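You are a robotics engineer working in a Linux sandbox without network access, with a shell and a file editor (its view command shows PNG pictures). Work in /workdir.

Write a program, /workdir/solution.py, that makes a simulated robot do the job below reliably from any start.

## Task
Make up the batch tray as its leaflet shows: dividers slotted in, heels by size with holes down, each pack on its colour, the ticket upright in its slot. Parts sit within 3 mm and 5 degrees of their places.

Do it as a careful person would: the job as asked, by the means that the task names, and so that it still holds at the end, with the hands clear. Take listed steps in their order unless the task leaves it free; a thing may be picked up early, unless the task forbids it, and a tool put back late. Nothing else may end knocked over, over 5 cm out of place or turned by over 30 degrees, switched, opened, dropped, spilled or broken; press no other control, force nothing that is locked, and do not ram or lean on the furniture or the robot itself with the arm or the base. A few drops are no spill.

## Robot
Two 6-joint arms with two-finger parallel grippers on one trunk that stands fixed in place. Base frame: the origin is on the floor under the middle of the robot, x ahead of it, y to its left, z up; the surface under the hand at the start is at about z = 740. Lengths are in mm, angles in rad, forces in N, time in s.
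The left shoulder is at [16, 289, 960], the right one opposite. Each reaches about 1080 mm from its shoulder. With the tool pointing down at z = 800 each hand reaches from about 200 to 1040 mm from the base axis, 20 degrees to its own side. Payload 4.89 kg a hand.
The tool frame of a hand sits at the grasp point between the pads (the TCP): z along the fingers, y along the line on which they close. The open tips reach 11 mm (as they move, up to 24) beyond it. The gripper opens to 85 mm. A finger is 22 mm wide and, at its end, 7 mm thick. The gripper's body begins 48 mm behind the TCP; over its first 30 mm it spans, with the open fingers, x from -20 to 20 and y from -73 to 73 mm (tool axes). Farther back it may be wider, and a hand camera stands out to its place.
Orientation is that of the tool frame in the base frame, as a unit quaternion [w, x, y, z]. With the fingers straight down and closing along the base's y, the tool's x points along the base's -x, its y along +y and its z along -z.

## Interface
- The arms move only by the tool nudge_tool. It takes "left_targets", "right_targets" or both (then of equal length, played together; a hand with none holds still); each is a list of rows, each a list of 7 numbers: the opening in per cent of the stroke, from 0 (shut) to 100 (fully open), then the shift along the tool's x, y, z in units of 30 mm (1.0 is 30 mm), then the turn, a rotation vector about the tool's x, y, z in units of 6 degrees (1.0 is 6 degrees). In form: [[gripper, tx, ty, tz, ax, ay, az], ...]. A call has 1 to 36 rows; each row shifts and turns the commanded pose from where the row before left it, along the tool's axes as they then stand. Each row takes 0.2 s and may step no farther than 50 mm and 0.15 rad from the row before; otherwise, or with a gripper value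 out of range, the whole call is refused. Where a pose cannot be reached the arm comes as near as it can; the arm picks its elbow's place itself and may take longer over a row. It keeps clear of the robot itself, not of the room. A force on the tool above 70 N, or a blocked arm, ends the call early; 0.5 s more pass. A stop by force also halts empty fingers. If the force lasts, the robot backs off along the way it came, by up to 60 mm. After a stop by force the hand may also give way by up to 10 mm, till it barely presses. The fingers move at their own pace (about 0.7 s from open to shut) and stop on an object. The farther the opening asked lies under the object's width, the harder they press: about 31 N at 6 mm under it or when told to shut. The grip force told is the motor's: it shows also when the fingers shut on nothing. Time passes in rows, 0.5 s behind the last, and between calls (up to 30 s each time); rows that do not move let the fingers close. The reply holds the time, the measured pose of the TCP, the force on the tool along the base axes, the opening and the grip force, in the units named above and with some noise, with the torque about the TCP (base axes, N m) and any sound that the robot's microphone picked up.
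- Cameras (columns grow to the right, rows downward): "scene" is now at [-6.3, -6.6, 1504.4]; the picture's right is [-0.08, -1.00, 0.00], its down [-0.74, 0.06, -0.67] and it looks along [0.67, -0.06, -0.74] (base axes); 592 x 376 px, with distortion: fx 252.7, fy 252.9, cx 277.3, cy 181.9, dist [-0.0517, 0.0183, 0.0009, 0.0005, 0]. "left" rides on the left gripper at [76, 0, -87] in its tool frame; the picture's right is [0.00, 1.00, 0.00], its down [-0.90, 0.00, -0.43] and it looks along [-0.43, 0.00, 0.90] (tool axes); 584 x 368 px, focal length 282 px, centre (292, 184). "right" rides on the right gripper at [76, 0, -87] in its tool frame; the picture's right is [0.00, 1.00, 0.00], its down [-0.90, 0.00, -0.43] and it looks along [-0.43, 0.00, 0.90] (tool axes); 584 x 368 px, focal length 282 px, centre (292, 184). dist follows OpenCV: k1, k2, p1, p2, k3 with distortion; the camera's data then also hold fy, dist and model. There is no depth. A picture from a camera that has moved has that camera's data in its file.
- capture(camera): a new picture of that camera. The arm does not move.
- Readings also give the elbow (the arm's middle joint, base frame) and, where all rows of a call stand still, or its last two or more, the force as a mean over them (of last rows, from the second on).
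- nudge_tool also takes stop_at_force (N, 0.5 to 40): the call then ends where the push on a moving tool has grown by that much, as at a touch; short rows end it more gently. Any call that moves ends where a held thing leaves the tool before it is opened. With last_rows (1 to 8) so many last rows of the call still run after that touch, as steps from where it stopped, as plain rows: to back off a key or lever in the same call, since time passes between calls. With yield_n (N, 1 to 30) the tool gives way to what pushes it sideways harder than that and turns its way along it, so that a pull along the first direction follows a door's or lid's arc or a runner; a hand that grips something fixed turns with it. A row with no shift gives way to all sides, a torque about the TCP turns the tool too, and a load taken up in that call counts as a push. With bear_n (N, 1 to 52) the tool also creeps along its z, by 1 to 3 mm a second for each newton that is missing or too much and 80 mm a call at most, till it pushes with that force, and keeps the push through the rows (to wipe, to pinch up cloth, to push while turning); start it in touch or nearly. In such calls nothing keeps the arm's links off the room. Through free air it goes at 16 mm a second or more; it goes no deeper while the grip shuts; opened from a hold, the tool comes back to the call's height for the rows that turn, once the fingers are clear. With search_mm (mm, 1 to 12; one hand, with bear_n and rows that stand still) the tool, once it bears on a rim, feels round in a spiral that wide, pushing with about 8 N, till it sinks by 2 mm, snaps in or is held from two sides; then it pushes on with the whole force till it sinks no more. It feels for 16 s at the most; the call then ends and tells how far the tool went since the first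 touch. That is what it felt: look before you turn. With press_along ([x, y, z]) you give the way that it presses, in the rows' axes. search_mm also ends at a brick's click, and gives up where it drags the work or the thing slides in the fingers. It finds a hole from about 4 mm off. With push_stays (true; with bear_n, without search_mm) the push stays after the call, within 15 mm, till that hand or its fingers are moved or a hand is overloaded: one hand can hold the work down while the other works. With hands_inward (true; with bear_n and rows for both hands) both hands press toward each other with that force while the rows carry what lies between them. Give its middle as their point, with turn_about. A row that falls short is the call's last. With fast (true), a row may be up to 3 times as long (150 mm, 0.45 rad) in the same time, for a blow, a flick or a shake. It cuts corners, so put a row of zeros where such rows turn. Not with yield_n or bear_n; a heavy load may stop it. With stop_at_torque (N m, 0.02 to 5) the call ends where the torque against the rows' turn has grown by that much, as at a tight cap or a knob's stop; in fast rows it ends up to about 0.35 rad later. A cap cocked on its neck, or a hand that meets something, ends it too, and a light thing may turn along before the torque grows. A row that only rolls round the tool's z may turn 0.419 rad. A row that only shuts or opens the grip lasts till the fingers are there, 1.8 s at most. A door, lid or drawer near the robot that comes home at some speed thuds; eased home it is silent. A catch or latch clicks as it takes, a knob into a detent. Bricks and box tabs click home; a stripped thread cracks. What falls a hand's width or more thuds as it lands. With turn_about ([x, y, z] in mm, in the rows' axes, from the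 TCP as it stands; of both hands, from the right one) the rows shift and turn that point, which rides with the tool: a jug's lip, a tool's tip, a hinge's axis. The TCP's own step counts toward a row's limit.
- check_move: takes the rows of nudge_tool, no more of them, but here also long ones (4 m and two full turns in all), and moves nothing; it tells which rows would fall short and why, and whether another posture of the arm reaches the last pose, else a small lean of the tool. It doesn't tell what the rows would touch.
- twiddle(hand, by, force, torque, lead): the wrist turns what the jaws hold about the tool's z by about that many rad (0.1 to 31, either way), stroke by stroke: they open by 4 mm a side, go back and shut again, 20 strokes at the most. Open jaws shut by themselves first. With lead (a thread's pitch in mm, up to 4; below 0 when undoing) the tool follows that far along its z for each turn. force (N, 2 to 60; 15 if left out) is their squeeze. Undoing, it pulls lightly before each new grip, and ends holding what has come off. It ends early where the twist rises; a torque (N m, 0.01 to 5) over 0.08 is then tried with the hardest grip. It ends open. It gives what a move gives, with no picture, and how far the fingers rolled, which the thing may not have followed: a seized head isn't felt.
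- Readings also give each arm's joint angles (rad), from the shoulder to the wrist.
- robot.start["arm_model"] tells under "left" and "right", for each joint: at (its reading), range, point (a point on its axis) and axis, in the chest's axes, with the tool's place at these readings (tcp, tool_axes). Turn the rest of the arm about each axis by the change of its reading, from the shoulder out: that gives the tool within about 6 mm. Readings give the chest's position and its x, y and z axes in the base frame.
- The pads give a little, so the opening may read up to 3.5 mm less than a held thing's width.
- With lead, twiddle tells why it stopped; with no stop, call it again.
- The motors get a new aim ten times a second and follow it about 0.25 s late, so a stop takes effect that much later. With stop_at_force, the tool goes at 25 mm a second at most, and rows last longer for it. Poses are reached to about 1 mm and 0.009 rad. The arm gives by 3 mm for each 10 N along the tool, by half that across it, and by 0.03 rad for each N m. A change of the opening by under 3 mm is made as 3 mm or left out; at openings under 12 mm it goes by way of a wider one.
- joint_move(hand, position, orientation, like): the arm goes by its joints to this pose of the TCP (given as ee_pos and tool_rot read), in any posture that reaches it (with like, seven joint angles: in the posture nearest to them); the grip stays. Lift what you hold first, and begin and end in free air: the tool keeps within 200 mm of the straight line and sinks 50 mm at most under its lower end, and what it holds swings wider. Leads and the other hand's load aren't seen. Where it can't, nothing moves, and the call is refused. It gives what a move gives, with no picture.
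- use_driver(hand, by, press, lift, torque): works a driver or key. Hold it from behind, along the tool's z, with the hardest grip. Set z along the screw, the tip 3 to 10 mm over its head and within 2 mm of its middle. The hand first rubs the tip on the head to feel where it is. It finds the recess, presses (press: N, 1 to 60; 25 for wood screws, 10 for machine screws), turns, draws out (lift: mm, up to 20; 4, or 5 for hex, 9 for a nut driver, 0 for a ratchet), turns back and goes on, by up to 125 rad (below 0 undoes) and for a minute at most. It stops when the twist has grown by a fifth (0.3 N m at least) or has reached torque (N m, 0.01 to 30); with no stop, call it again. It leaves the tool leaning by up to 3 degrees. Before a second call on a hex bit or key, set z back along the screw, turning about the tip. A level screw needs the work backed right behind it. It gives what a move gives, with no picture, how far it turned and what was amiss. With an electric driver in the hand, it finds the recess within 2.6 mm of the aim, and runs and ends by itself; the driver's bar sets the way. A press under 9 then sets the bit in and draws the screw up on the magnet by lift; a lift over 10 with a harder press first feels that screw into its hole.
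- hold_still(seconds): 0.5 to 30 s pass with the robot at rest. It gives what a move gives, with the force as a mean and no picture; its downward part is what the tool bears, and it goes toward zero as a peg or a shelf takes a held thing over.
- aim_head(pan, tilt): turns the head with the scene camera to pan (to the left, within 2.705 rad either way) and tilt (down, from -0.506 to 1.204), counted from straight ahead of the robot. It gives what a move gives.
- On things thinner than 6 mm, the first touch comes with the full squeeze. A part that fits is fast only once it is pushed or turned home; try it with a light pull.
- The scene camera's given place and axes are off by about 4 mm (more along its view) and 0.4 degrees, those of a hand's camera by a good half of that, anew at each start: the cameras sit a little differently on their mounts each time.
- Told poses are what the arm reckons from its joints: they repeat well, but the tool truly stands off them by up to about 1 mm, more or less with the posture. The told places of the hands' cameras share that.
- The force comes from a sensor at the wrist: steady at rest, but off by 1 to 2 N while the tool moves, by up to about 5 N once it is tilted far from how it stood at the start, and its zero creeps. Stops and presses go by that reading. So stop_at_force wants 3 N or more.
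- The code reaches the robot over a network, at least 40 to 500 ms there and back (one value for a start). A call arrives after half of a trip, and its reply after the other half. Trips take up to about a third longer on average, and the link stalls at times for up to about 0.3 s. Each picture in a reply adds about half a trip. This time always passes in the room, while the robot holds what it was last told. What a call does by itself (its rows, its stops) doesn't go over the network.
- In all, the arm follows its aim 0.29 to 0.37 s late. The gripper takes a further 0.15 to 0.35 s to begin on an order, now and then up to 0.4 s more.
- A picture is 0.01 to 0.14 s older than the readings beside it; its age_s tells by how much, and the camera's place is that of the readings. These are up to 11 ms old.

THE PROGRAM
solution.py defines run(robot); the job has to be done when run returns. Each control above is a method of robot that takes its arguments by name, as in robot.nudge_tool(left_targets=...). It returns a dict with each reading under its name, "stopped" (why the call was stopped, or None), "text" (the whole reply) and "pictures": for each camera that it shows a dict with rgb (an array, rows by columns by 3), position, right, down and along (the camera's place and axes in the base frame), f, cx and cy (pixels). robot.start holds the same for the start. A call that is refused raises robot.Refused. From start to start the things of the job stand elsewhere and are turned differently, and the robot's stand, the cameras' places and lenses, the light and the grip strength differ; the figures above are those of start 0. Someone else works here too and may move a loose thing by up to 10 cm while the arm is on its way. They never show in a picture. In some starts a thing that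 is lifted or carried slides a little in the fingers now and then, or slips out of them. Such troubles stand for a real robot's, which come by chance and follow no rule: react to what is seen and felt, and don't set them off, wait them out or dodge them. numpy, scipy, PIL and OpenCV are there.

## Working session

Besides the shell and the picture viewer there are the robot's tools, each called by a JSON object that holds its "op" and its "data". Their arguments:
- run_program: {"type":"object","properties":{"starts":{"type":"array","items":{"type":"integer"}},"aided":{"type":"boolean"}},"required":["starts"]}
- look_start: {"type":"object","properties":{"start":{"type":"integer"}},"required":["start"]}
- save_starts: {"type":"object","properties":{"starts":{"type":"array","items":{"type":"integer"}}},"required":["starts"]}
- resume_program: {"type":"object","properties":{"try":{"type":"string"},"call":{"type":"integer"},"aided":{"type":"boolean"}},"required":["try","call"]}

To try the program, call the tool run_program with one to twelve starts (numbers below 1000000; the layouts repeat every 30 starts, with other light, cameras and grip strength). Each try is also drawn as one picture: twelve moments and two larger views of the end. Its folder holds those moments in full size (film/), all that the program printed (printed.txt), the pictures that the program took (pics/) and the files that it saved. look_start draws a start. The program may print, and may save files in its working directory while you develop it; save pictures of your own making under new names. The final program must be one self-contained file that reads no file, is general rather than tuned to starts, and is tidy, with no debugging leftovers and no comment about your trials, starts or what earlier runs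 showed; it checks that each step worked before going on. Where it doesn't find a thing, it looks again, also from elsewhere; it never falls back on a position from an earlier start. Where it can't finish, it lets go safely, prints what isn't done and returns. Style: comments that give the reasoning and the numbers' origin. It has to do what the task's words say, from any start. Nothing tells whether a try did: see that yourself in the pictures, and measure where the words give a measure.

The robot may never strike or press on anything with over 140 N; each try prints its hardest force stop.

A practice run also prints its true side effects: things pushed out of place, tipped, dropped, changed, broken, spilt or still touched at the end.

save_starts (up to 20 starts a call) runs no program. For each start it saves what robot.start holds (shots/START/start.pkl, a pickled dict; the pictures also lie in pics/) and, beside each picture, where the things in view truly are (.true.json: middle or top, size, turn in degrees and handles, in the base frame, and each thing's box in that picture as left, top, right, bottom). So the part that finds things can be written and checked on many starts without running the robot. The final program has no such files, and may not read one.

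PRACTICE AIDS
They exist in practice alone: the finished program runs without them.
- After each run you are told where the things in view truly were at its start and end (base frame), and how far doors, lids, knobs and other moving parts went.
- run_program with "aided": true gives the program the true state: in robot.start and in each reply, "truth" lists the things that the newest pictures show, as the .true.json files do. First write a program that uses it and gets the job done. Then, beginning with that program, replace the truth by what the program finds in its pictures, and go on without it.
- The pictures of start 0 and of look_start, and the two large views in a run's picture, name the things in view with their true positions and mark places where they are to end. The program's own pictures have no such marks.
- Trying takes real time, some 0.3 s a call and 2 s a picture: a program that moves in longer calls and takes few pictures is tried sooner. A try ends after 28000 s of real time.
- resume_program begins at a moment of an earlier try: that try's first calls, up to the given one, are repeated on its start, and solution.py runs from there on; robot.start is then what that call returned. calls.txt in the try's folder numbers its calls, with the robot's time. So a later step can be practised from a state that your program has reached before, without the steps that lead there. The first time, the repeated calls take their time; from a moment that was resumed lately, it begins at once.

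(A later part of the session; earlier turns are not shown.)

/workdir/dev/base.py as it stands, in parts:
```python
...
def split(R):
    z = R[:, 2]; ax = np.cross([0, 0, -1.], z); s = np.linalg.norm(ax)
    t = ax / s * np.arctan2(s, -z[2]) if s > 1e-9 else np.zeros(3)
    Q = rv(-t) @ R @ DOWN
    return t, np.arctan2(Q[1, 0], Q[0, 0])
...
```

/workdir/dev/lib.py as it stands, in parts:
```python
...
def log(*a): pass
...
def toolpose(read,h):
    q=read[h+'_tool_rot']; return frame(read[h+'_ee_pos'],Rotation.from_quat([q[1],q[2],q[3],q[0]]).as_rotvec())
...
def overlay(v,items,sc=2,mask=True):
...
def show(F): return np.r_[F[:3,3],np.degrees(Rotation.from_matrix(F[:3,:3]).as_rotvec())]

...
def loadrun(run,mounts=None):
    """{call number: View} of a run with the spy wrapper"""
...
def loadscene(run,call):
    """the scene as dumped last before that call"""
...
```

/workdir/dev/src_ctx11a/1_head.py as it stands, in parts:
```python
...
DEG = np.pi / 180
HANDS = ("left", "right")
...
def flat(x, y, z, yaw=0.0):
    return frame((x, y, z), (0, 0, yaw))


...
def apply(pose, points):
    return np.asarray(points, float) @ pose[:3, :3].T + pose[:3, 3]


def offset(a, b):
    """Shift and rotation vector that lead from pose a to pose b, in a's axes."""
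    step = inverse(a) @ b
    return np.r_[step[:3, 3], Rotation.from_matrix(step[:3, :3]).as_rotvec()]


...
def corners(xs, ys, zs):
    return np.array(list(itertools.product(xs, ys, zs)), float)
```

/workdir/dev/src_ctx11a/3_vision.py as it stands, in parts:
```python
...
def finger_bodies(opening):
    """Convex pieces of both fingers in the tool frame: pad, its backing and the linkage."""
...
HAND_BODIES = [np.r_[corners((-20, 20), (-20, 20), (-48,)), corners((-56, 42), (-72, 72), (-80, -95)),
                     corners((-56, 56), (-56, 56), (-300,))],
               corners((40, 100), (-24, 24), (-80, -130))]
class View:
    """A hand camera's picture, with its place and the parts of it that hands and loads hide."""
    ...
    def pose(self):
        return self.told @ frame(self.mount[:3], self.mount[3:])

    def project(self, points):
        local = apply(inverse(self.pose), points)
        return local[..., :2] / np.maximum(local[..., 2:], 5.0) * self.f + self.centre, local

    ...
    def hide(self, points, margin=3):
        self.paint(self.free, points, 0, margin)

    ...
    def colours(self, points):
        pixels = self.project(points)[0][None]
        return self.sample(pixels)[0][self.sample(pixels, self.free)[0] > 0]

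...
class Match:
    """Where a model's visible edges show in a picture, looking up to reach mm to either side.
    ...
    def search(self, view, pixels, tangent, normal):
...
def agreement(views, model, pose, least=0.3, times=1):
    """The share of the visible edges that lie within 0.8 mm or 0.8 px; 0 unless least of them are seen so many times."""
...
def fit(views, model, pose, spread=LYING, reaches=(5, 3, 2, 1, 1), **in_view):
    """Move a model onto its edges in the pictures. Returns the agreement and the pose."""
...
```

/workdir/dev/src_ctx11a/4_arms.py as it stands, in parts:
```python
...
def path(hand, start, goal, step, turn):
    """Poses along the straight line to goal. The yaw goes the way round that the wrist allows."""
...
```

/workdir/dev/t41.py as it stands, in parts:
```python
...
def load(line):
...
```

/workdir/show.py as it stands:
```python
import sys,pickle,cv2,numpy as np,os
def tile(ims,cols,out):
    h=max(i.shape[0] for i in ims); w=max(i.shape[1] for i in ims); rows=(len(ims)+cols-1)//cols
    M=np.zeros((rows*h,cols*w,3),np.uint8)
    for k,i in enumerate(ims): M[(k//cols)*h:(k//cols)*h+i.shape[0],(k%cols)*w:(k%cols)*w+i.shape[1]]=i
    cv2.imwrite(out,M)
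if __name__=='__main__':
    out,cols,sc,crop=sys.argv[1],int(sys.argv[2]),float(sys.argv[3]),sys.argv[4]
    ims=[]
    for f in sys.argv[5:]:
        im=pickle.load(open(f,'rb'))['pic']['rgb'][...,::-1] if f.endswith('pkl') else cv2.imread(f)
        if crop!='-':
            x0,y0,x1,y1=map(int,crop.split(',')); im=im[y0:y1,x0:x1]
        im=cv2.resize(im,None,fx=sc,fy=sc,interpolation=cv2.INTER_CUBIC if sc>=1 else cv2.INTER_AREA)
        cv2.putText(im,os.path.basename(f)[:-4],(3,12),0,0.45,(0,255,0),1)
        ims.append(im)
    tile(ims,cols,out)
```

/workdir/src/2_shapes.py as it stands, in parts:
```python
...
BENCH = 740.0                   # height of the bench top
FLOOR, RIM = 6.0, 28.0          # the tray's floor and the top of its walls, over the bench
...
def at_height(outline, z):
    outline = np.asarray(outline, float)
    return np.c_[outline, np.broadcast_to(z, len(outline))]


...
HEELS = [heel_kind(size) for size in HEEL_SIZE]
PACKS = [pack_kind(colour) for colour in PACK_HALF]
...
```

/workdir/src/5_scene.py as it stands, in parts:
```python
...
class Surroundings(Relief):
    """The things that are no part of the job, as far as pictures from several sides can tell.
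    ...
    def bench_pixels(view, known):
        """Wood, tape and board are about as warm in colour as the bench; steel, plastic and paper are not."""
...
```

```bash
cd /workdir && cat dev/lib.py dev/log.py dev/pic.py dev/expo.py dev/d.sh dev/s.sh dev/score.py; ls runs/049_start1029 | head -80; ls runs/049_start1029/pics | wc -l
```

```text
import glob,pickle,sys,os,time,json
for _f in sorted(glob.glob('/workdir/src/[0-9]*.py')): exec(compile(open(_f).read(),_f,'exec'))
def log(*a): pass
sys.path.insert(0,'/workdir')
from show import tile
np.set_printoptions(suppress=True,precision=2,linewidth=200)
def toolpose(read,h):
    q=read[h+'_tool_rot']; return frame(read[h+'_ee_pos'],Rotation.from_quat([q[1],q[2],q[3],q[0]]).as_rotvec())
def loadview(f,mounts):
    d=pickle.load(open(f,'rb')); h=d['hand']; v=View(h,d['pic'],mounts[h]); v.hand=h; v.read=d['read']; v.rgb=d['pic']['rgb']; v.name=os.path.basename(f)
    for k in HANDS:
        T=toolpose(d['read'],k)
        for b in finger_bodies(d['read'][k+'_gripper_width'])+(HAND_BODIES if k!=h else []): v.hide(apply(T,b))
    return v
def overlay(v,items,sc=2,mask=True):
    im=cv2.resize(np.ascontiguousarray(v.rgb[...,::-1]),None,fx=sc,fy=sc,interpolation=cv2.INTER_CUBIC)
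    if mask:
        cs,_=cv2.findContours(cv2.resize(v.free,None,fx=sc,fy=sc,interpolation=0),cv2.RETR_LIST,cv2.CHAIN_APPROX_SIMPLE); cv2.drawContours(im,cs,-1,(255,128,0),1)
    for model,pose in items:
        m=Match(v,model,pose,2.5)
        found,clear,scale,keep=m.off,m.clear,m.scale,m.seen
        uv=v.project(apply(pose,model.points[keep]))[0]
        for p,f,c,s in zip(uv,found,clear,scale):
            ok=c>.3 and abs(f)<max(.8,.8*s)
            cv2.circle(im,tuple(int(x) for x in np.round(((p+.5)*sc-.5)*8)),7,(0,200,0) if ok else (255,0,255),-1,cv2.LINE_AA,3)
    cv2.putText(im,v.name,(3,12),0,.45,(0,255,0),1)
    return im
def show(F): return np.r_[F[:3,3],np.degrees(Rotation.from_matrix(F[:3,:3]).as_rotvec())]

def truth_pose(t):
    F=flat(*t['centre'][:2],BENCH,t['yaw']*DEG)
    return F@frame((0,-7,0)) if 'tray' in t['name'] else F

def loadrun(run,mounts=None):
    """{call number: View} of a run with the spy wrapper"""
    ps=sorted(glob.glob(run+'/p[0-9]*.pkl'),key=lambda f:int(os.path.basename(f)[1:-4]))
    out={}
    js=[(f,json.load(open(f))) for f in sorted(glob.glob(run+'/pics/*.json'),key=lambda f:int(os.path.basename(f).split('_')[0])) if 'true' not in f and not os.path.basename(f).startswith('000_')]
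    k=0
    for f in ps:
        d=pickle.load(open(f,'rb')); h=d['hand']
        while not (js[k][0].endswith(h+'.json') and np.allclose(js[k][1].get('position',js[k][1].get('pos')),d['pic']['position'],atol=0.2)): k+=1
        d['pic']['rgb']=cv2.imread(js[k][0][:-5]+'.png')[...,::-1]; png=js[k][0][:-5]+'.png'; k+=1
        v=View(h,d['pic'],np.zeros(6) if mounts is None else mounts[h]); v.read=d['read']; v.rgb=d['pic']['rgb']; v.name=os.path.basename(f); v.truth=d['truth']; v.png=png
        v.tool={k_:toolpose(d['read'],k_) for k_ in HANDS}
        for k_ in HANDS:
            for b in finger_bodies(d['read'][k_+'_gripper_width'])+(HAND_BODIES if k_!=h else []): v.hide(apply(v.tool[k_],b))
        out[int(os.path.basename(f)[1:-4])]=v
    return out
def showd(a,b): return offset(a,b)/[1,1,1,DEG,DEG,DEG]

def loadscene(run,call):
    """the scene as dumped last before that call"""
    f=max((f for f in glob.glob(run+'/s[0-9]*.pkl') if int(f.split('/s')[-1][:-4])<=call),key=lambda f:int(f.split('/s')[-1][:-4]))
    d=pickle.load(open(f,'rb')); s=Scene(d['tray']); s.rack,s.stand=d['rack'],d['stand']
    if d['sur']:
        s.surroundings=u=Surroundings.__new__(Surroundings); u.cell=4; u.heights,u.edge=d['sur']
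        if np.size(u.edge)==2: u.edge=flat(u.edge[1],0,BENCH,-u.edge[0])
        u.brink=u.inland(level_grid(u.ORIGIN + (u.EXTENT - 4) / 2, (u.EXTENT - 4) / 2, 4, BENCH))<-20
    for p,(pose,near,home) in zip(s.parts,d['parts']): p.pose,p.near,p.home=pose,near,home
    return s,s.parts[d['index']],d['mount']

# ---- development wrapper (not part of the solution)
import pickle as _pickle
np.set_printoptions(suppress=True, precision=2, linewidth=200)
def show(F): return np.r_[F[:3,3],np.degrees(Rotation.from_matrix(F[:3,:3]).as_rotvec())]
def showd(a,b): return offset(a,b)/[1,1,1,DEG,DEG,DEG]
_LOG=open('log.txt','w')
def log(*a): print(*a,file=_LOG,flush=True)
class _Spy:
    def __init__(s,r): s.r=r; s.start=r.start; s.Refused=r.Refused; s.n=0; s.last=r.start; s.truth=r.start.get('truth')
    def __getattr__(s,name):
        def call(**k):
            out=getattr(s.r,name)(**k); s.n+=1; s.truth=out.get('truth',s.truth)
            if name=='capture':
                h=k['camera']; log(f'  #{s.n} picture {h}')
                _pickle.dump(dict(pic={a:b for a,b in out['pictures'][h].items() if a!='rgb'},hand=h,truth=out.get('truth'),read={a:b for a,b in s.last.items() if a!='pictures'}),open(f'p{s.n:03d}.pkl','wb'))
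            elif 'clock' in out:
                s.last=out
                if 'out of reach' in out['text']: log(f'  #{s.n} SHORT',[l for l in out['text'].split('\n') if 'out of reach' in l])
                if out['stopped'] or 'heard' in out['text'] or 'sound' in out['text']: log(f'  #{s.n} t={out["clock"]} stopped:',out['stopped'],[l for l in out['text'].split('\n') if 'heard' in l or 'sound' in l])
            return out
        return call
def true_error(arms,kind,pose):
    T=arms.robot.truth
    if not T: return ''
    c=pose@frame((0,0,kind.height/2))
    L=[t for t in T if all(w in t['name'] for w in str(kind).split()) and 'stand' not in t['name']]
    if not L: return 'TRUE unseen'
    t=min(L,key=lambda t:np.linalg.norm(c[:3,3]-t['centre']))
    d=c[:3,:3].T@(t['centre']-c[:3,3])
    return 'TRUE-est %s yaw %.1f tilt %s'%(np.round(d,1),wrap(t['yaw']*DEG-yaw_of(c))/DEG,t['tilt'])
_run=run
def run(robot): _run(_Spy(robot))
def dump(job,part):
    s=job.scene; u=s.surroundings
    _pickle.dump(dict(tray=s.tray,rack=s.rack,stand=s.stand,sur=u and (u.heights,u.edge),mount=job.arms.mount,index=s.parts.index(part),
        parts=[(p.pose,p.near,p.home) for p in s.parts]),open(f's{job.arms.robot.n:03d}.pkl','wb'))
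exec(open('/workdir/dev/lib.py').read())
# usage: pic.py out scale run:call run:call ...
out,sc=sys.argv[1],float(sys.argv[2]); ims=[]; cache={}
for a in sys.argv[3:]:
    r,k=a.split(':'); r=glob.glob(f'/workdir/runs/{r}')[0]
    V=cache.setdefault(r,None) or loadrun(r); cache[r]=V
    v=V[int(k)] if int(k)>0 else list(V.values())[int(k)]
    im=cv2.resize(np.ascontiguousarray(v.rgb[...,::-1]),None,fx=sc,fy=sc,interpolation=cv2.INTER_CUBIC)
    cv2.putText(im,a+' '+v.hand,(3,14),0,.5,(0,255,0),1); ims.append(im)
n=2 if len(ims)<=4 else 3
n=min(n,len(ims))
while len(ims)%n: ims.append(ims[0]*0)
cv2.imwrite(out,np.vstack([np.hstack(ims[i:i+n]) for i in range(0,len(ims),n)]))
import glob,cv2,numpy as np,re
R={}
for f in glob.glob('runs/*/pics/000_[lr]*.png')+glob.glob('shots/*/pics/000_[lr]*.png'):
    st=int(re.search(r'(\d+)/pics',f)[1]); im=cv2.imread(f)[40:230,150:430]
    R[st,f.split('_')[-1][0]]=(np.median(im[...,1]),np.mean(im[...,1]>248))
L=sorted(R.items(),key=lambda kv:kv[1][0]); print(len(L),np.percentile([v[0] for _,v in L],[1,10,50,90,99]))
print('dark',[(f'{k[0]}{k[1]}',int(v[0])) for k,v in L[:8]]); print('bright',[(f'{k[0]}{k[1]}',int(v[0]),round(float(v[1]),2)) for k,v in L[-16:]])
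#!/bin/bash
# compact story of the drops in a run: d.sh NNN [start]
for f in /workdir/runs/$1_start${2:-*}/log.txt; do echo "== $(basename $(dirname $f))"
awk '/EMULATED|left the tool/{on=1} /DONE/{if(on)printf " DONE\n"; on=0}
 on&&/^(long|short|large|medium|small|red|white|grey|ticket)/{printf " | %s", (k==$1)?"":$1; k=$1}
 !on&&/^(long|short|large|medium|small|red|white|grey|ticket)/{k=$1; nm=$1}
 /EMULATED/{printf "%s drop%s:", nm, $5} /left the tool/{printf " SLIP"}
 on&&/upright/{for(i=2;i<=NF;i++) if($i+0==$i){printf " u%s",$i; break}} on&&/tumbled/{printf " t%s",$2}
 on&&/found/{gsub(/[][]/," "); printf " (%s %s %s y%s t%s)",$3,$4,$5,$7,$9}
 on&&/  plan/{printf " %s-%s %s",$2,substr($3,1,1),$5} on&&/make room/{printf " ROOM"} on&&/rescue at/{printf " rescue"} on&&/  leg/{printf " leg"} on&&/  under/{printf " scoop:%s",$2}
 on&&/  look/{if($2<0.7)printf " look%s",$2} on&&/seated/{printf " seat%s",$2} on&&/  slide/{printf " slide"}
 /TROUBLE/&&!/left the fingers/{$1=""; printf " [%s]",substr($0,2,42)} /FAILED/{printf "\n%s\n",$0} /FINAL/{print}' $f | cut -c1-${3:-420}; done
#!/bin/bash
# summary without the plain one-shot successes
python3 /workdir/dev/sum.py $1 | cut -c1-${2:-240} | awk '!/^(long|short|large|medium|small|red|white|grey|ticket).*:( P-[lr] [0-9.]+\/[0-9.]+)( fall[0-9.]+ left[0-9.]+)?( \|  slide)? OK/' | grep -v '^ *$' | grep -v '>>END'
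import sys,numpy as np
# rows: start, then x y yaw of: tray s s grey m m white l l red L S L S ticket
P={'s':[(-119,-78),(-37,-78)],'m':[(-119,0),(-37,0)],'l':[(-119,78),(-37,78)],'grey':[(82,-78)],'white':[(82,0)],'red':[(82,78)],'L':[(0,39),(0,-39)],'S':[(-78,0),(4,0)],'T':[(82,132)]}
K='s s grey m m white l l red L S L S T'.split()
for line in open(sys.argv[1]):
    a=np.array(line.replace(',',' ').split(),float)
    if not len(a): continue
    st=int(a[0]); a=a[1:].reshape(-1,3); assert len(a)==15,(st,len(a))
    def errs(dy):
        t=np.radians(a[0,2]+dy); R=np.array([[np.cos(t),np.sin(t)],[-np.sin(t),np.cos(t)]]); out=[]
        for k,p in zip(K,a[1:]):
            q=R@(p[:2]-a[0,:2])+[0,7]; e=min((q-np.array(g) for g in P[k]),key=np.linalg.norm)
            d=p[2]-a[0,2]-dy-(90 if k=='S' else 0); m=180 if k in'LST' else 360
            out.append((*e,(d+m/2)%m-m/2))
        return np.array(out)
    dy=min(np.linspace(-.5,.5,21),key=lambda d:(errs(d)[:,:2]**2).sum())
    s=f'{st}'
    for d in (0,dy):
        e=errs(d); n=np.linalg.norm(e[:,:2],axis=1); s+=f' | yaw{d:+.2f}: worst {n.max():.1f} mm ({K[n.argmax()]}) {np.abs(e[:,2]).max():.1f} deg'
    print(s, np.round(n,1))
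    ALL=globals().setdefault('ALL',[]); ALL.append(e)
A=np.array(ALL)
for i,k in enumerate(K): print(f'{k:6}','mean',A[:,i].mean(0).round(2),'sd',A[:,i].std(0).round(2))
if len(sys.argv)>2:
    for k in ('red','grey','white'): print(k,[tuple(float(v) for v in r.round(1)) for r in A[:,K.index(k)]])
cal.pickle
calls.txt
film
film.png
log.txt
p002.pkl
p003.pkl
p005.pkl
p006.pkl
p008.pkl
p009.pkl
p012.pkl
p014.pkl
p016.pkl
p019.pkl
p021.pkl
p023.pkl
p026.pkl
p027.pkl
p029.pkl
p030.pkl
p032.pkl
p033.pkl
p036.pkl
p038.pkl
p040.pkl
p043.pkl
p045.pkl
p047.pkl
p050.pkl
p051.pkl
p053.pkl
p054.pkl
p056.pkl
p057.pkl
p060.pkl
p062.pkl
p064.pkl
p067.pkl
p069.pkl
p071.pkl
p074.pkl
p076.pkl
p078.pkl
p080.pkl
p082.pkl
p084.pkl
p086.pkl
p088.pkl
p090.pkl
p092.pkl
p094.pkl
p096.pkl
p099.pkl
p100.pkl
p102.pkl
p103.pkl
p105.pkl
p106.pkl
p109.pkl
p111.pkl
p113.pkl
p116.pkl
p118.pkl
p120.pkl
p122.pkl
p124.pkl
p126.pkl
p128.pkl
p134.pkl
p148.pkl
p150.pkl
p152.pkl
p154.pkl
p160.pkl
p169.pkl
p171.pkl
p177.pkl
p186.pkl
p188.pkl
310
```

```bash
cd /workdir && cut -c1-170 runs/049_start1029/printed.txt | head -120; cat dev/t41.py
```

```text
The long divider did not go in.
Trying again, as the part has left the fingers.
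Stopped, as the red pack would not go into its place. Not done: red pack, white pack, grey pack, ticket.
exec(open('/workdir/dev/lib.py').read())
# offline re-measure of a finished final-build run against its truth list
K='small small grey medium medium white large large red long short long short ticket'.split()
KIND={k.name or 'ticket':k for k in PLACES}
CAM=frame((76,0,-87.9)); CAM[:3,:3]=np.column_stack([(0,1,0),(-np.cos(CAMERA_TILT),0,-np.sin(CAMERA_TILT)),(-np.sin(CAMERA_TILT),0,np.cos(CAMERA_TILT))])
def views_of(run):
    out=[]
    for f in sorted(glob.glob(run+'/pics/*.json'),key=lambda f:int(os.path.basename(f).split('_')[0])):
        if 'true' in f or os.path.basename(f).startswith('000_'): continue
        p=json.load(open(f)); p['rgb']=cv2.imread(f[:-5]+'.png')[...,::-1]; h=f[:-5].split('_')[-1]
        v=View(h,p,np.zeros(6)); v.rgb=p['rgb']; v.name=os.path.basename(f)
        for b in finger_bodies(85): v.hide(apply(v.told@inverse(CAM),b))
        out.append(v)
    return out
def load(line):
    a=np.array(line.replace(',',' ').split(),float); st=int(a[0]); a=a[1:].reshape(-1,3)
    run=sorted(glob.glob(f'/workdir/runs/*_start{st}'))[0]; V=views_of(run)
    T=flat(*a[0,:2],BENCH,a[0,2]*DEG)@frame((0,-7,0))
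    c=f'/tmp/cal{st}.pkl'
    if not os.path.exists(c):
        _,t0=Job.sweep_for_tray(V[:6],tray_model(),T[:2,3],60)
        n=12 if [v.hand for v in V[6:12]]==['right']*3+['left']*3 else 11
        pickle.dump(calibrate(V[:n],tray_model(),t0)[1],open(c,'wb'))
    mounts=pickle.load(open(c,'rb'))
    for v in V: v.mount=mounts[v.hand]
    s=Scene(T); s.parts=[Part(KIND[k]) for k in K]; truth=[]
    for p,r in zip(s.parts,a[1:]):
        p.pose=flat(*r[:2],BENCH+PLACES[p.kind][0][2,3],r[2]*DEG); truth.append(p.pose)
        p.place=min(PLACES[p.kind],key=lambda q:np.linalg.norm(offset(T@q,p.pose)*[1,1,1,9,9,9]))
    j=Job.__new__(Job); j.scene=s; j.arms=None
    return st,j,V,T,truth
def true_error(*a): return ''
if __name__=='__main__':
    R=collections.defaultdict(list)
    for line in open(sys.argv[1]):
        st,j,V,T,truth=load(line); s=j.scene
        j.follow_tray(V[-3:]); j.follow_tray(V[-3:])
        for p in s.parts: j.measure(p,V[-3:],p.pose)
        P=[p for p in s.parts if p.pose is not None]; tr=[t for p,t in zip(s.parts,truth) if p.pose is not None]
        est=np.array([showd(s.tray@p.place,p.pose)[[0,1,5]] for p in P])
        # rigid alignment of what was seen to the truth
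        X=np.array([(inverse(s.tray)@p.pose)[:2,3] for p in P]+[(0,0)]); Y=np.array([(inverse(s.tray)@t)[:2,3] for t in tr+[T]])
        A=np.zeros((len(X),2,3)); A[:,0,0]=A[:,1,1]=1; A[:,0,2]=-X[:,1]; A[:,1,2]=X[:,0]
        q=np.linalg.lstsq(A.reshape(-1,3),(Y-X).ravel(),rcond=None)[0]; res=Y-X-A@q
        for p,r in zip(P+[None],res): R[str(p.kind) if p else 'tray'].append(r)
        R['trayyaw'].append([wrap(yaw_of(T)-yaw_of(s.tray)-q[2])/DEG,q[2]/DEG])
        print(st,'tray yaw %.2f'%(yaw_of(s.tray)/DEG),np.linalg.norm(est[:,:2],axis=1).round(1),'red',est[8],'res',res[8],'tray res',res[-1])
    for k in R: print(k,np.mean(R[k],0),np.std(R[k],0))
```

```bash
cd /workdir && cut -c1-200 runs/049_start1029/log.txt | grep -v picture | head -70; python3 dev/pic.py /tmp/a.png 0.9 049_start1029:50 049_start1029:51 049_start1029:62 049_start1029:69 049_start1029:92 049_start1029:94
```

```text
tray [750.41  39.54 740.     0.     0.   -89.97] {'left': array([ 0.39,  1.32,  5.51,  0.  , -0.  ,  0.  ]), 'right': array([-2.  , -1.62, -4.97,  0.  , -0.  ,  0.  ])} [0.67 0.78 0.56 0.96 0.94 0.98]
tray [750.49  39.63 740.     0.     0.   -89.93] {'left': array([ 0.64,  1.4 ,  5.55,  0.  , -0.  ,  0.  ]), 'right': array([-1.96, -1.8 , -5.04, -0.  , -0.  ,  0.  ])} [0.64 0.71 0.55 0.91 0.97 0.97]
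tray [750.31  39.54 740.     0.     0.   -90.  ] {'left': array([ 0.43,  1.24,  5.66,  0.  , -0.  ,  0.  ]), 'right': array([-1.66, -1.33, -5.11,  0.  , -0.  ,  0.  ])} [0.68 0.79 0.65 0.93 0.95 0.97]
rack 0.7365826607040341 [875.64 308.25 746.     0.     0.    -5.68]
  large heel 0.88 [670.37 353.16  -5.54]
  medium heel 0.99 [ 662.77  528.65 -179.82]
  small heel 0.99 [ 905.28  465.12 -172.13]
  large heel 0.7 [ 782.05 -339.41  101.61]
  medium heel 0.78 [ 855.68 -338.12   87.12]
  small heel 0.68 [ 664.69 -381.02   -0.29]
  red pack 0.67 [ 786.85 -214.81    6.36]
  white pack 0.46 [ 990.17 -289.01 -165.42]
  grey pack 0.73 [582.46  92.38 -88.1 ]
  ticket 0.71 [954.44  37.02 -91.82]
  upright large heel 0.91 [ 782.79 -338.78  740.      0.      0.    101.72]
  found 
  upright small heel 0.84 [ 664.97 -380.32  740.      0.      0.     -4.09]
  found 
  upright red pack 0.71 [ 784.91 -214.17  740.      0.      0.      6.7 ]
  tumbled 0.69 [ 784.73 -214.36  740.88   -0.48   -0.72    6.79]
  found 
  upright white pack 0.28 [1024.91 -314.14  740.     -0.     -0.   -149.55]
  tumbled 0.59 [ 988.65 -288.82  742.33    2.28  -11.46 -165.13]
  upright white pack 0.3 [823.48 -53.08 746.    -0.    -0.   -90.78]
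  tumbled 0.62 [ 737.94 -159.09  768.67  -47.28   -5.77  -12.52]
  upright white pack 0.3 [865.35 -28.52 746.    -0.    -0.   -95.14]
  tumbled 0.71 [843.25 -42.48 768.59  36.9   37.64  83.09]
  found 
  upright grey pack 0.97 [582.34  92.59 740.     0.     0.   -88.08]
  found 
  upright ticket 0.88 [953.78  36.76 747.69  -0.    -0.   -91.69]
  found 
edge 462.3210483210483 0.25511875511875515 0.13850834126380246 [461.9    0.11 740.     0.     0.   -14.66]
long divider t=348.8 at [880.09 353.03 746.     0.     0.    -5.68] off [-313.48   90.81    0.      0.      0.     84.31]
  plan Plan left price 5.5 grasp 0.0 to [ 0. 39.  6. -0.]
  look 0.73 [ 1.03 -0.11  0.03] 
  grip 4.1 of 4.0 opening 22 [0.0, -0.5, 0.4]
  carry lifts [ 0  0 90 90 90 90  0  0  0 34 34 34 34 34  0]
  held 
  tray 0.99 [-0.12 -0.27  0.02]
  fine [-0.  0.  0.]
  end in 0.6 [-0.1, 0.0, 0.5]
  #137 t=378.0 stopped: stopped in row 8 (left hand): the force on the tool changed by as much as was asked; the commanded pose now lies on the row's line, as far along as the tool got []
  at wall True 0.6 [0.0, -0.3, 0.5]
  #138 t=380.7 stopped: stopped in row 9 (left hand): the force on the tool changed by as much as was asked; the commanded pose now lies on the row's line, as far along as the tool got []
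  level True [0.1, -0.4, 0.7] [0.09, 0.02, 0.01]
  #139 t=382.0 stopped: stopped in row 3 (left hand): the force on the tool changed by as much as was asked; the commanded pose now lies on the row's line, as far along as the tool got []
  seated 10.8 [-0.1, 0.7, 0.3]
  carry lifts [ 0 27 34 34 34 34  0  0  0 90 90 90 90 90  0]
  #143 t=395.1 stopped: stopped in row 19 (left hand): the force on the tool changed by as much as was asked; the commanded pose now lies on the row's line, as far along as the tool got []
  seated 1.8 [-0.3, -0.4, 0.2]
  upright long divider 0.87 [881.68 352.8  746.     0.     0.    -5.62]
  found 
long divider t=411.8 at [881.68 352.8  746.     0.     0.    -5.62] off [-313.07   92.8     0.      0.      0.     84.35]
  plan Plan left price 5.5 grasp 0.0 to [-0. 39.  6.  0.]
  look 0.72 [-0.16  0.24 -0.  ] 
  grip 4.1 of 4.0 opening 22 [0.0, -0.4, 0.1]
  carry lifts [ 0  0 90 90 90 90  0  0  0 34 34 34 34 34  0]
  held 
  tray 0.99 [-0.91  0.45  0.1 ]
  fine [0. 0. 0.]
  end in 0.6 [0.1, 0.0, 0.1]
  at wall False 2.2 [0.6, -2.9, 0.6]
  level False [-0.2, -0.7, 0.1] [0.01, 0.01, 0.02]
  #165 t=448.1 stopped: stopped in row 10 (left hand): the force on the tool changed by as much as was asked; the commanded pose now lies on the row's line, as far along as the tool got []
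  seated 0.1 [0.1, -0.1, 1.0]
  look 0.8 [0.   0.33 0.08] 
  tray 0.98 [-1.28 -0.07  0.06]
  fine [ 0.   -0.03  0.01]
  DONE long divider [0.   0.43 0.01]
```

View /tmp/a.png

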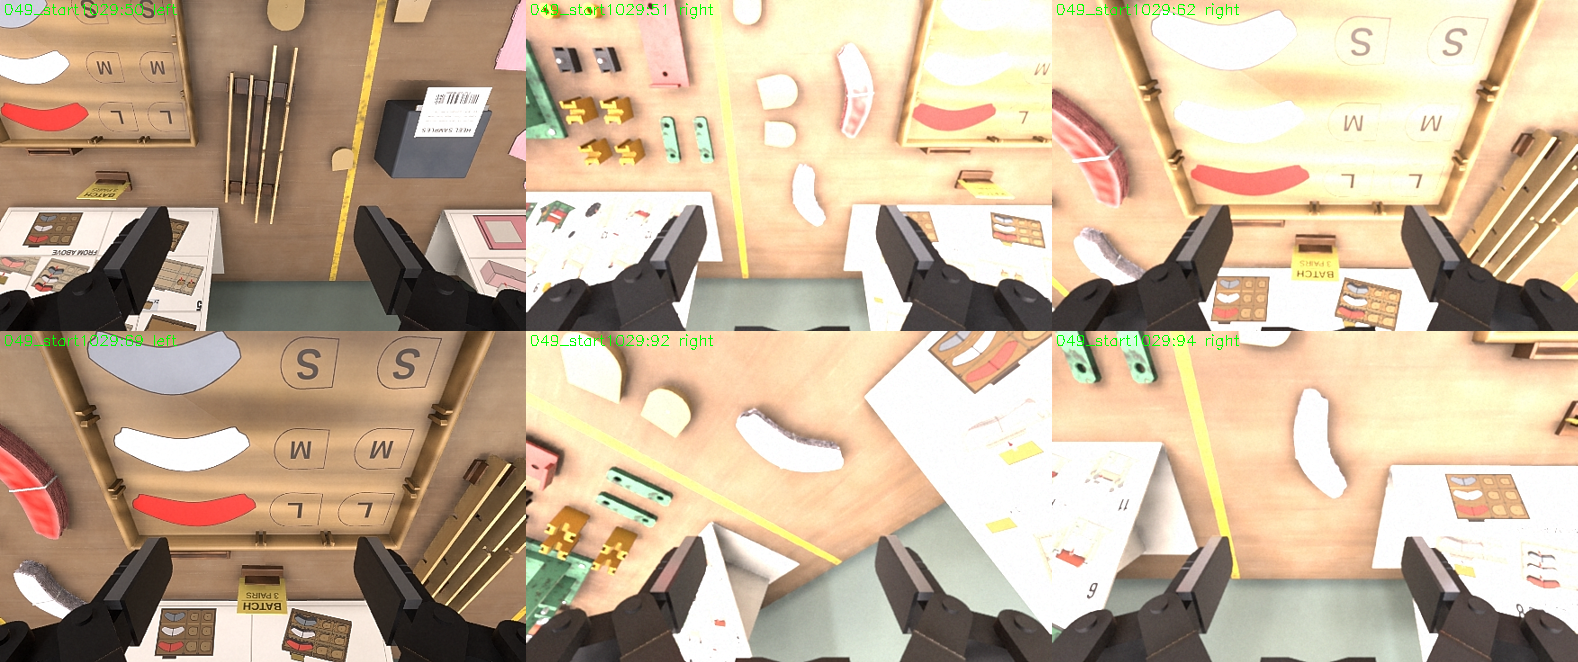

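```bash
cd /workdir && cat > dev/t50.py <<'E'
exec(open('/workdir/dev/lib.py').read())
run='/workdir/runs/049_start1029'; tray,mounts=pickle.load(open(run+'/cal.pickle','rb')); V=loadrun(run,mounts)
k=PACKS[1]; vs=[V[i] for i in (92,94,96)]
P=flat(988,-287,BENCH,-166*DEG)
s,p=fit(vs,k.upright,P); print(s,show(p),[agreement([v],k.upright,p) for v in vs],[v.grain for v in vs])
ims=[]
for v in vs:
    im=overlay(v,[(k.upright,p)],sc=4); c=(v.project(apply(p,[(0,0,20)]))[0][0]*4).astype(int)
    im=cv2.copyMakeBorder(im,300,300,300,300,0)
    ims.append(im[c[1]:c[1]+600,c[0]+20:c[0]+580])
cv2.imwrite('/tmp/a.png',np.hstack(ims))
E
python3 dev/t50.py
```

```text
0.34352951500699375 [ 988.59 -286.46  740.     -0.     -0.   -165.82] [0.24003775691621865, 0.2936371959991474, 0.4969135921056152] [np.float32(4.066124), np.float32(3.7434387), np.float32(4.330017)]
```

View /tmp/a.png

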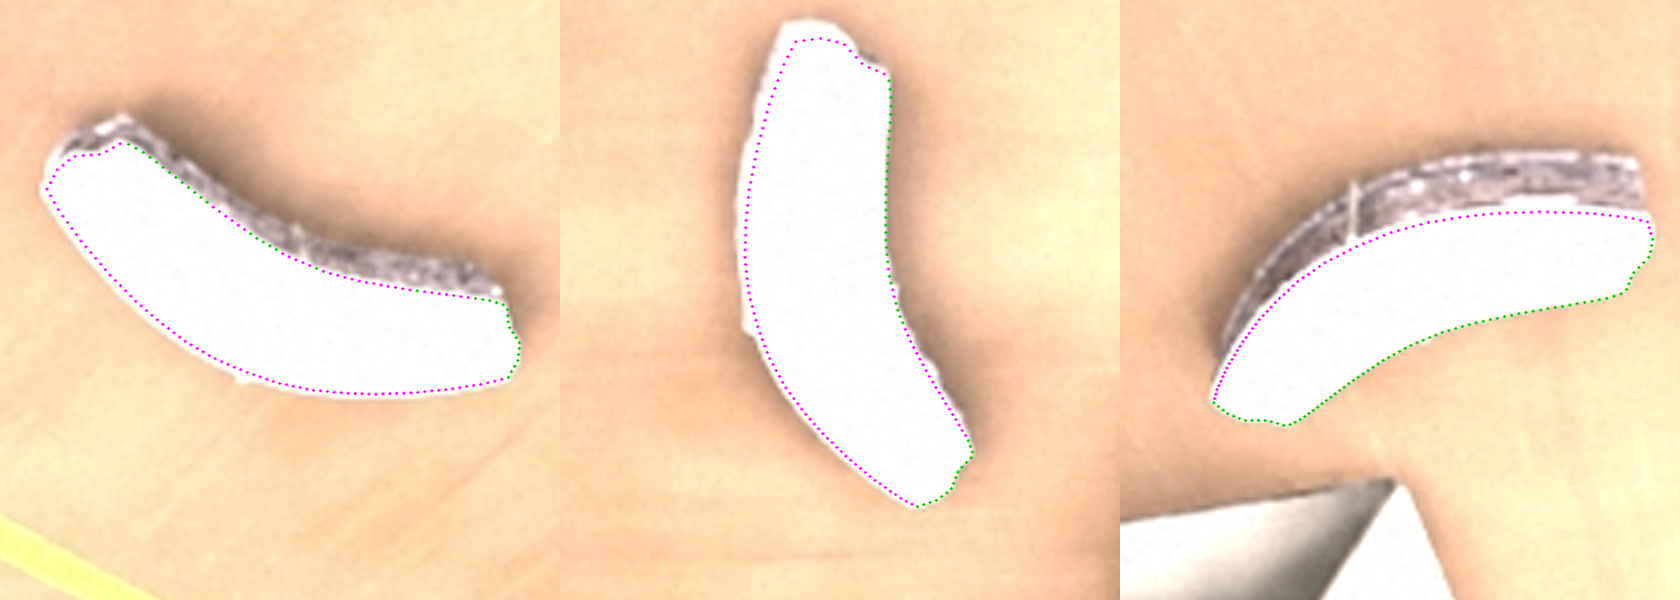

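```bash
cd /workdir && cat > dev/t51.py <<'E'
exec(open('/workdir/dev/lib.py').read())
import re
def one(run,call,mounts):
    d=pickle.load(open(f'{run}/p{call:03d}.pkl','rb')); h=d['hand']
    fs=[f for f in glob.glob(run+f'/pics/*_{h}.json') if 'true' not in f]
    fs=[f for f in fs if np.allclose(json.load(open(f))['position'],d['pic']['position'],atol=0.11)]
    ps=sorted(int(os.path.basename(f)[1:-4]) for f in glob.glob(run+'/p[0-9]*.pkl')); 
    allf=sorted((f for f in glob.glob(run+'/pics/*.json') if 'true' not in f and not os.path.basename(f).startswith('000_')),key=lambda f:int(os.path.basename(f).split('_')[0]))
    f=min(fs,key=lambda f:abs(allf.index(f)-ps.index(call)))
    d['pic']['rgb']=cv2.imread(f[:-5]+'.png')[...,::-1]
    v=View(h,d['pic'],mounts[h]); v.rgb=d['pic']['rgb']; v.name=f'{os.path.basename(run)}:{call}'
    for k_ in HANDS:
        for b in finger_bodies(d['read'][k_+'_gripper_width'])+(HAND_BODIES if k_!=h else []): v.hide(apply(toolpose(d['read'],k_),b))
    return v
def cases(name):
    seen=set()
    for lg in sorted(glob.glob('/workdir/runs/0[2-9]*/log.txt'))[::-1]:
        run=os.path.dirname(lg); st=run.split('start')[1]; t=open(lg).read()
        m=re.search(r'^'+name+r' t=\S+ at \[([^\]]*)\].*?#(\d+) picture',t,re.M|re.S)
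        if not m or st in seen or not os.path.exists(run+'/cal.pickle'): continue
        a=np.array(m[1].split(),float)
        if abs(a[2]-740)>.5: continue
        seen.add(st)
        try: v=one(run,int(m[2]),pickle.load(open(run+'/cal.pickle','rb'))[1])
        except Exception as e: continue
        yield v,flat(*a[:3],a[5]*DEG)
def bloomfit(v,model,pose):
    b=0
    for reach in (5,4,3,3,3):
        m=Match(v,model,pose,reach); r=m.off-b
        w=m.clear/(1+(r/1.2)**2)**2
        A=np.c_[m.by_pose[:,[0,1,5]],np.ones(len(r))]
        x=np.linalg.solve(A.T@(A*w[:,None])+1e-3*np.eye(4),A.T@(w*r)); pose=pose@flat(x[0],x[1],0,x[2]); b+=x[3]
    return b,pose,np.median(m.scale)
if __name__=='__main__':
  for name,k in (('white pack',PACKS[1]),('grey pack',PACKS[2]),('large heel',HEELS[0])):
    R=[]
    C=list(cases(name))
    if k is PACKS[1]:
        run='/workdir/runs/049_start1029'; C+=[(one(run,c,pickle.load(open(run+'/cal.pickle','rb'))[1]),flat(988,-287,BENCH,-166*DEG)) for c in (92,94,96)]
    for v,P in C:
        b,p,sc=bloomfit(v,k.upright,P); s,q=fit([v],k.upright,p)
        top=v.colours(apply(p,at_height(k.outline*.5+(0,3),k.height-2)))
        if not len(top): continue
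        R.append((np.median(v.image[v.free>0][:,1]),np.median(top.min(1)),b,sc,s,np.linalg.norm(offset(p,q)[:3]),v.name))
    R.sort(); print(name,len(R))
    for r in R[:-14:6]+R[-14:]: print('  med %3.0f topmin %3.0f bloom %5.2f scale %.2f score %.2f shift %.2f'%r[:6],r[6])
E
time python3 dev/t51.py
```

```text
white pack 32
  med  78 topmin 169 bloom  0.05 scale 1.44 score 0.98 shift 0.02 040_start148:370
  med  94 topmin 183 bloom -0.14 scale 1.43 score 0.98 shift 0.04 046_start159:215
  med  99 topmin 194 bloom -0.12 scale 1.47 score 0.89 shift 0.06 049_start1024:277
  med 110 topmin 227 bloom -0.08 scale 1.44 score 0.97 shift 0.02 045_start158:222
  med 111 topmin 170 bloom  0.08 scale 1.45 score 0.97 shift 0.01 040_start145:377
  med 112 topmin 206 bloom -0.11 scale 1.44 score 0.97 shift 0.04 049_start1025:246
  med 116 topmin 242 bloom  0.07 scale 1.45 score 0.97 shift 0.03 049_start1026:254
  med 120 topmin 247 bloom  0.03 scale 1.49 score 0.95 shift 0.02 049_start1021:294
  med 121 topmin 158 bloom  0.59 scale 1.48 score 0.08 shift 1.04 040_start149:362
  med 121 topmin 244 bloom  0.02 scale 1.47 score 0.90 shift 0.03 049_start1028:295
  med 123 topmin 254 bloom  0.03 scale 1.42 score 0.85 shift 0.05 045_start153:222
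  med 127 topmin 234 bloom -0.10 scale 1.46 score 0.96 shift 0.02 035_start143:349
  med 144 topmin 179 bloom -0.21 scale 1.46 score 0.09 shift 0.23 040_start147:320
  med 147 topmin 254 bloom -0.15 scale 1.49 score 0.89 shift 0.12 046_start161:250
  med 213 topmin 254 bloom -0.86 scale 0.92 score 0.50 shift 1.46 049_start1029:96
  med 222 topmin 254 bloom -1.36 scale 0.92 score 0.36 shift 1.20 049_start1029:94
  med 223 topmin 254 bloom -1.25 scale 0.93 score 0.44 shift 1.47 049_start1029:92
grey pack 29
  med  91 topmin 148 bloom -0.16 scale 1.40 score 0.97 shift 0.02 046_start159:230
  med 102 topmin 137 bloom -0.17 scale 1.44 score 0.97 shift 0.12 049_start1023:253
  med 107 topmin 181 bloom -0.06 scale 1.53 score 0.97 shift 0.01 046_start160:262
  med 111 topmin 153 bloom -0.10 scale 1.48 score 0.98 shift 0.04 049_start1024:291
  med 116 topmin 145 bloom -0.06 scale 1.46 score 0.97 shift 0.00 040_start145:404
  med 118 topmin 155 bloom -0.16 scale 1.44 score 0.99 shift 0.09 045_start152:253
  med 122 topmin 142 bloom -0.16 scale 1.43 score 0.95 shift 0.02 045_start158:236
  med 124 topmin 182 bloom -0.24 scale 1.49 score 0.97 shift 0.07 046_start162:233
  med 124 topmin 149 bloom -0.11 scale 1.45 score 0.97 shift 0.04 046_start165:260
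  med 126 topmin 179 bloom -0.04 scale 1.47 score 0.98 shift 0.02 049_start1026:279
  med 128 topmin 185 bloom -0.17 scale 1.48 score 0.98 shift 0.00 049_start1021:308
  med 129 topmin 145 bloom -0.12 scale 1.46 score 0.97 shift 0.01 049_start1028:309
  med 135 topmin 170 bloom -0.31 scale 1.46 score 0.94 shift 0.02 035_start143:414
  med 139 topmin 181 bloom  0.03 scale 1.48 score 0.98 shift 0.01 040_start149:397
  med 139 topmin 195 bloom -0.15 scale 1.42 score 0.99 shift 0.13 045_start153:237
  med 144 topmin 191 bloom -0.12 scale 1.48 score 0.97 shift 0.03 046_start161:264
  med 144 topmin 184 bloom -0.21 scale 1.45 score 0.92 shift 0.06 040_start147:355
large heel 32
  med  86 topmin 101 bloom  0.50 scale 1.48 score 1.00 shift 0.13 040_start146:94
  med  96 topmin  93 bloom  0.35 scale 1.49 score 0.99 shift 0.06 046_start166:95
  med 100 topmin 100 bloom  0.54 scale 1.48 score 0.99 shift 0.14 045_start158:95
  med 109 topmin 113 bloom  0.19 scale 1.42 score 0.98 shift 0.01 046_start165:94
  med 114 topmin 122 bloom  0.34 scale 1.47 score 1.00 shift 0.02 040_start145:94
  med 115 topmin 124 bloom  0.53 scale 1.47 score 1.00 shift 0.26 049_start1026:95
  med 116 topmin 123 bloom  0.44 scale 1.51 score 0.99 shift 0.15 046_start161:133
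  med 116 topmin 124 bloom  0.45 scale 1.49 score 0.99 shift 0.05 035_start143:101
  med 116 topmin 102 bloom  0.30 scale 1.46 score 0.98 shift 0.06 046_start159:99
  med 119 topmin 154 bloom  0.29 scale 1.45 score 0.99 shift 0.05 040_start149:100
  med 120 topmin 111 bloom  0.24 scale 1.46 score 0.99 shift 0.04 049_start1025:127
  med 120 topmin 115 bloom  0.20 scale 1.45 score 0.99 shift 0.00 049_start1024:129
  med 124 topmin 121 bloom  0.18 scale 1.45 score 0.99 shift 0.02 049_start1021:125
  med 126 topmin  81 bloom  0.22 scale 1.50 score 0.91 shift 0.15 046_start160:99
  med 130 topmin 144 bloom  0.29 scale 1.49 score 1.00 shift 0.05 049_start1028:171
  med 134 topmin 128 bloom  0.42 scale 1.53 score 1.00 shift 0.11 049_start1029:234
  med 139 topmin 115 bloom  0.35 scale 1.49 score 0.99 shift 0.06 040_start147:93
real	0m4.092s
user	0m3.534s
sys	0m0.204s
```

```bash
cd /workdir && python3 dev/expo.py; ls shots | wc -l; du -sh shots runs; df -h . | tail -1
```

```text
386 [ 73.85  95.   120.   146.   167.6 ]
dark [('142l', 55), ('2092l', 67), ('2094l', 72), ('1005l', 73), ('2064l', 74), ('2091l', 76), ('19r', 76), ('1014l', 77)]
bright [('2051l', 156, 0.05), ('2022r', 156, 0.01), ('2034r', 158, 0.05), ('1010l', 160, 0.02), ('2062r', 160, 0.01), ('201r', 161, 0.02), ('2054l', 161, 0.01), ('2013l', 161, 0.03), ('2062l', 162, 0.05), ('2025r', 162, 0.09), ('1000l', 164, 0.03), ('147r', 167, 0.04), ('2051r', 171, 0.08), ('203r', 210, 0.15), ('1029r', 244, 0.49), ('11l', 248, 0.49)]
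130
366M	shots
2.8G	runs
/dev/vda        252G  4.7G   77G   6% /
```

{"op": "save_starts", "data": {"starts": [2100,2101,2102,2103,2104,2105,2106,2107,2108,2109,2110,2111,2112,2113,2114,2115,2116,2117,2118,2119]}}

```text
shots/2100: start.pkl, pics/000_scene.true.json, pics/000_right.true.json, pics/000_left.true.json
shots/2101: start.pkl, pics/000_scene.true.json, pics/000_right.true.json, pics/000_left.true.json
shots/2102: start.pkl, pics/000_scene.true.json, pics/000_right.true.json, pics/000_left.true.json
shots/2103: start.pkl, pics/000_scene.true.json, pics/000_right.true.json, pics/000_left.true.json
shots/2104: start.pkl, pics/000_scene.true.json, pics/000_right.true.json, pics/000_left.true.json
shots/2105: start.pkl, pics/000_scene.true.json, pics/000_right.true.json, pics/000_left.true.json
shots/2106: start.pkl, pics/000_scene.true.json, pics/000_right.true.json, pics/000_left.true.json
shots/2107: start.pkl, pics/000_scene.true.json, pics/000_right.true.json, pics/000_left.true.json
shots/2108: start.pkl, pics/000_scene.true.json, pics/000_right.true.json, pics/000_left.true.json
shots/2109: start.pkl, pics/000_scene.true.json, pics/000_right.true.json, pics/000_left.true.json
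shots/2110: start.pkl, pics/000_scene.true.json, pics/000_right.true.json, pics/000_left.true.json
shots/2111: start.pkl, pics/000_scene.true.json, pics/000_right.true.json, pics/000_left.true.json
shots/2112: start.pkl, pics/000_scene.true.json, pics/000_right.true.json, pics/000_left.true.json
shots/2113: start.pkl, pics/000_scene.true.json, pics/000_right.true.json, pics/000_left.true.json
shots/2114: start.pkl, pics/000_scene.true.json, pics/000_right.true.json, pics/000_left.true.json
shots/2115: start.pkl, pics/000_scene.true.json, pics/000_right.true.json, pics/000_left.true.json
shots/2116: start.pkl, pics/000_scene.true.json, pics/000_right.true.json, pics/000_left.true.json
shots/2117: start.pkl, pics/000_scene.true.json, pics/000_right.true.json, pics/000_left.true.json
shots/2118: start.pkl, pics/000_scene.true.json, pics/000_right.true.json, pics/000_left.true.json
shots/2119: start.pkl, pics/000_scene.true.json, pics/000_right.true.json, pics/000_left.true.json
```

```bash
cd /workdir && cat > dev/t52.py <<'E'
exec(open('/workdir/dev/lib.py').read())
run='/workdir/runs/049_start1029'; tray,mounts=pickle.load(open(run+'/cal.pickle','rb')); V=loadrun(run,mounts)
s,_,_=loadscene(run,130)
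vs=[V[i] for i in (50,51,53,54,56,57)]
tr = apply(s.tray, corners((-168, 168), (-125, 140), (0, RIM)))
known=[tr,apply(s.rack, corners((-107, 107), (-55, 55), (0, 15)))]+[apply(p.pose,p.kind.body) for p in s.parts]
ims=[]
for v in vs:
    m=Surroundings.bench_pixels(v,known); im=np.ascontiguousarray(v.rgb[...,::-1]).copy()
    cs,_=cv2.findContours(m,cv2.RETR_LIST,cv2.CHAIN_APPROX_SIMPLE); cv2.drawContours(im,cs,-1,(255,0,0),1)
    im[::4,::4][m[::4,::4]==0]=(255,0,255)
    ims.append(cv2.resize(im,None,fx=.9,fy=.9,interpolation=cv2.INTER_AREA))
cv2.imwrite('/tmp/a.png',np.vstack([np.hstack(ims[0::2]),np.hstack(ims[1::2])]))
E
python3 dev/t52.py; grep -h '^edge' runs/04[0-9]*/log.txt | awk '{printf "%.0f %.3f %.2f | ", $2,$3,$4}'
```

```text
546 0.000 0.95 | 502 0.000 0.95 | 450 0.000 0.74 | 550 0.000 0.89 | 450 -0.000 0.79 | 450 0.000 0.78 | 498 -0.000 0.85 | 402 0.000 0.74 | 450 0.000 0.69 | 450 0.000 0.89 | 450 0.000 0.70 | 590 0.000 0.54 | 402 0.000 0.75 | 450 0.000 0.68 | 450 -0.000 0.72 | 591 -0.016 0.36 | 402 0.000 0.80 | 550 0.000 0.95 | 550 0.000 0.93 | 498 0.000 0.93 | 550 0.000 0.94 | 498 0.000 0.92 | 450 0.000 0.83 | 502 0.000 0.94 | 450 0.000 0.81 | 450 0.000 0.75 | 550 0.000 0.96 | 498 0.000 0.93 | 450 0.000 0.58 | 498 -0.000 0.89 | 402 0.000 0.67 | 450 0.000 0.67 | 450 0.000 0.76 | 450 -0.000 0.81 | 594 0.000 0.85 | 402 -0.000 0.83 | 550 0.000 0.92 | 462 0.255 0.14 | 
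```

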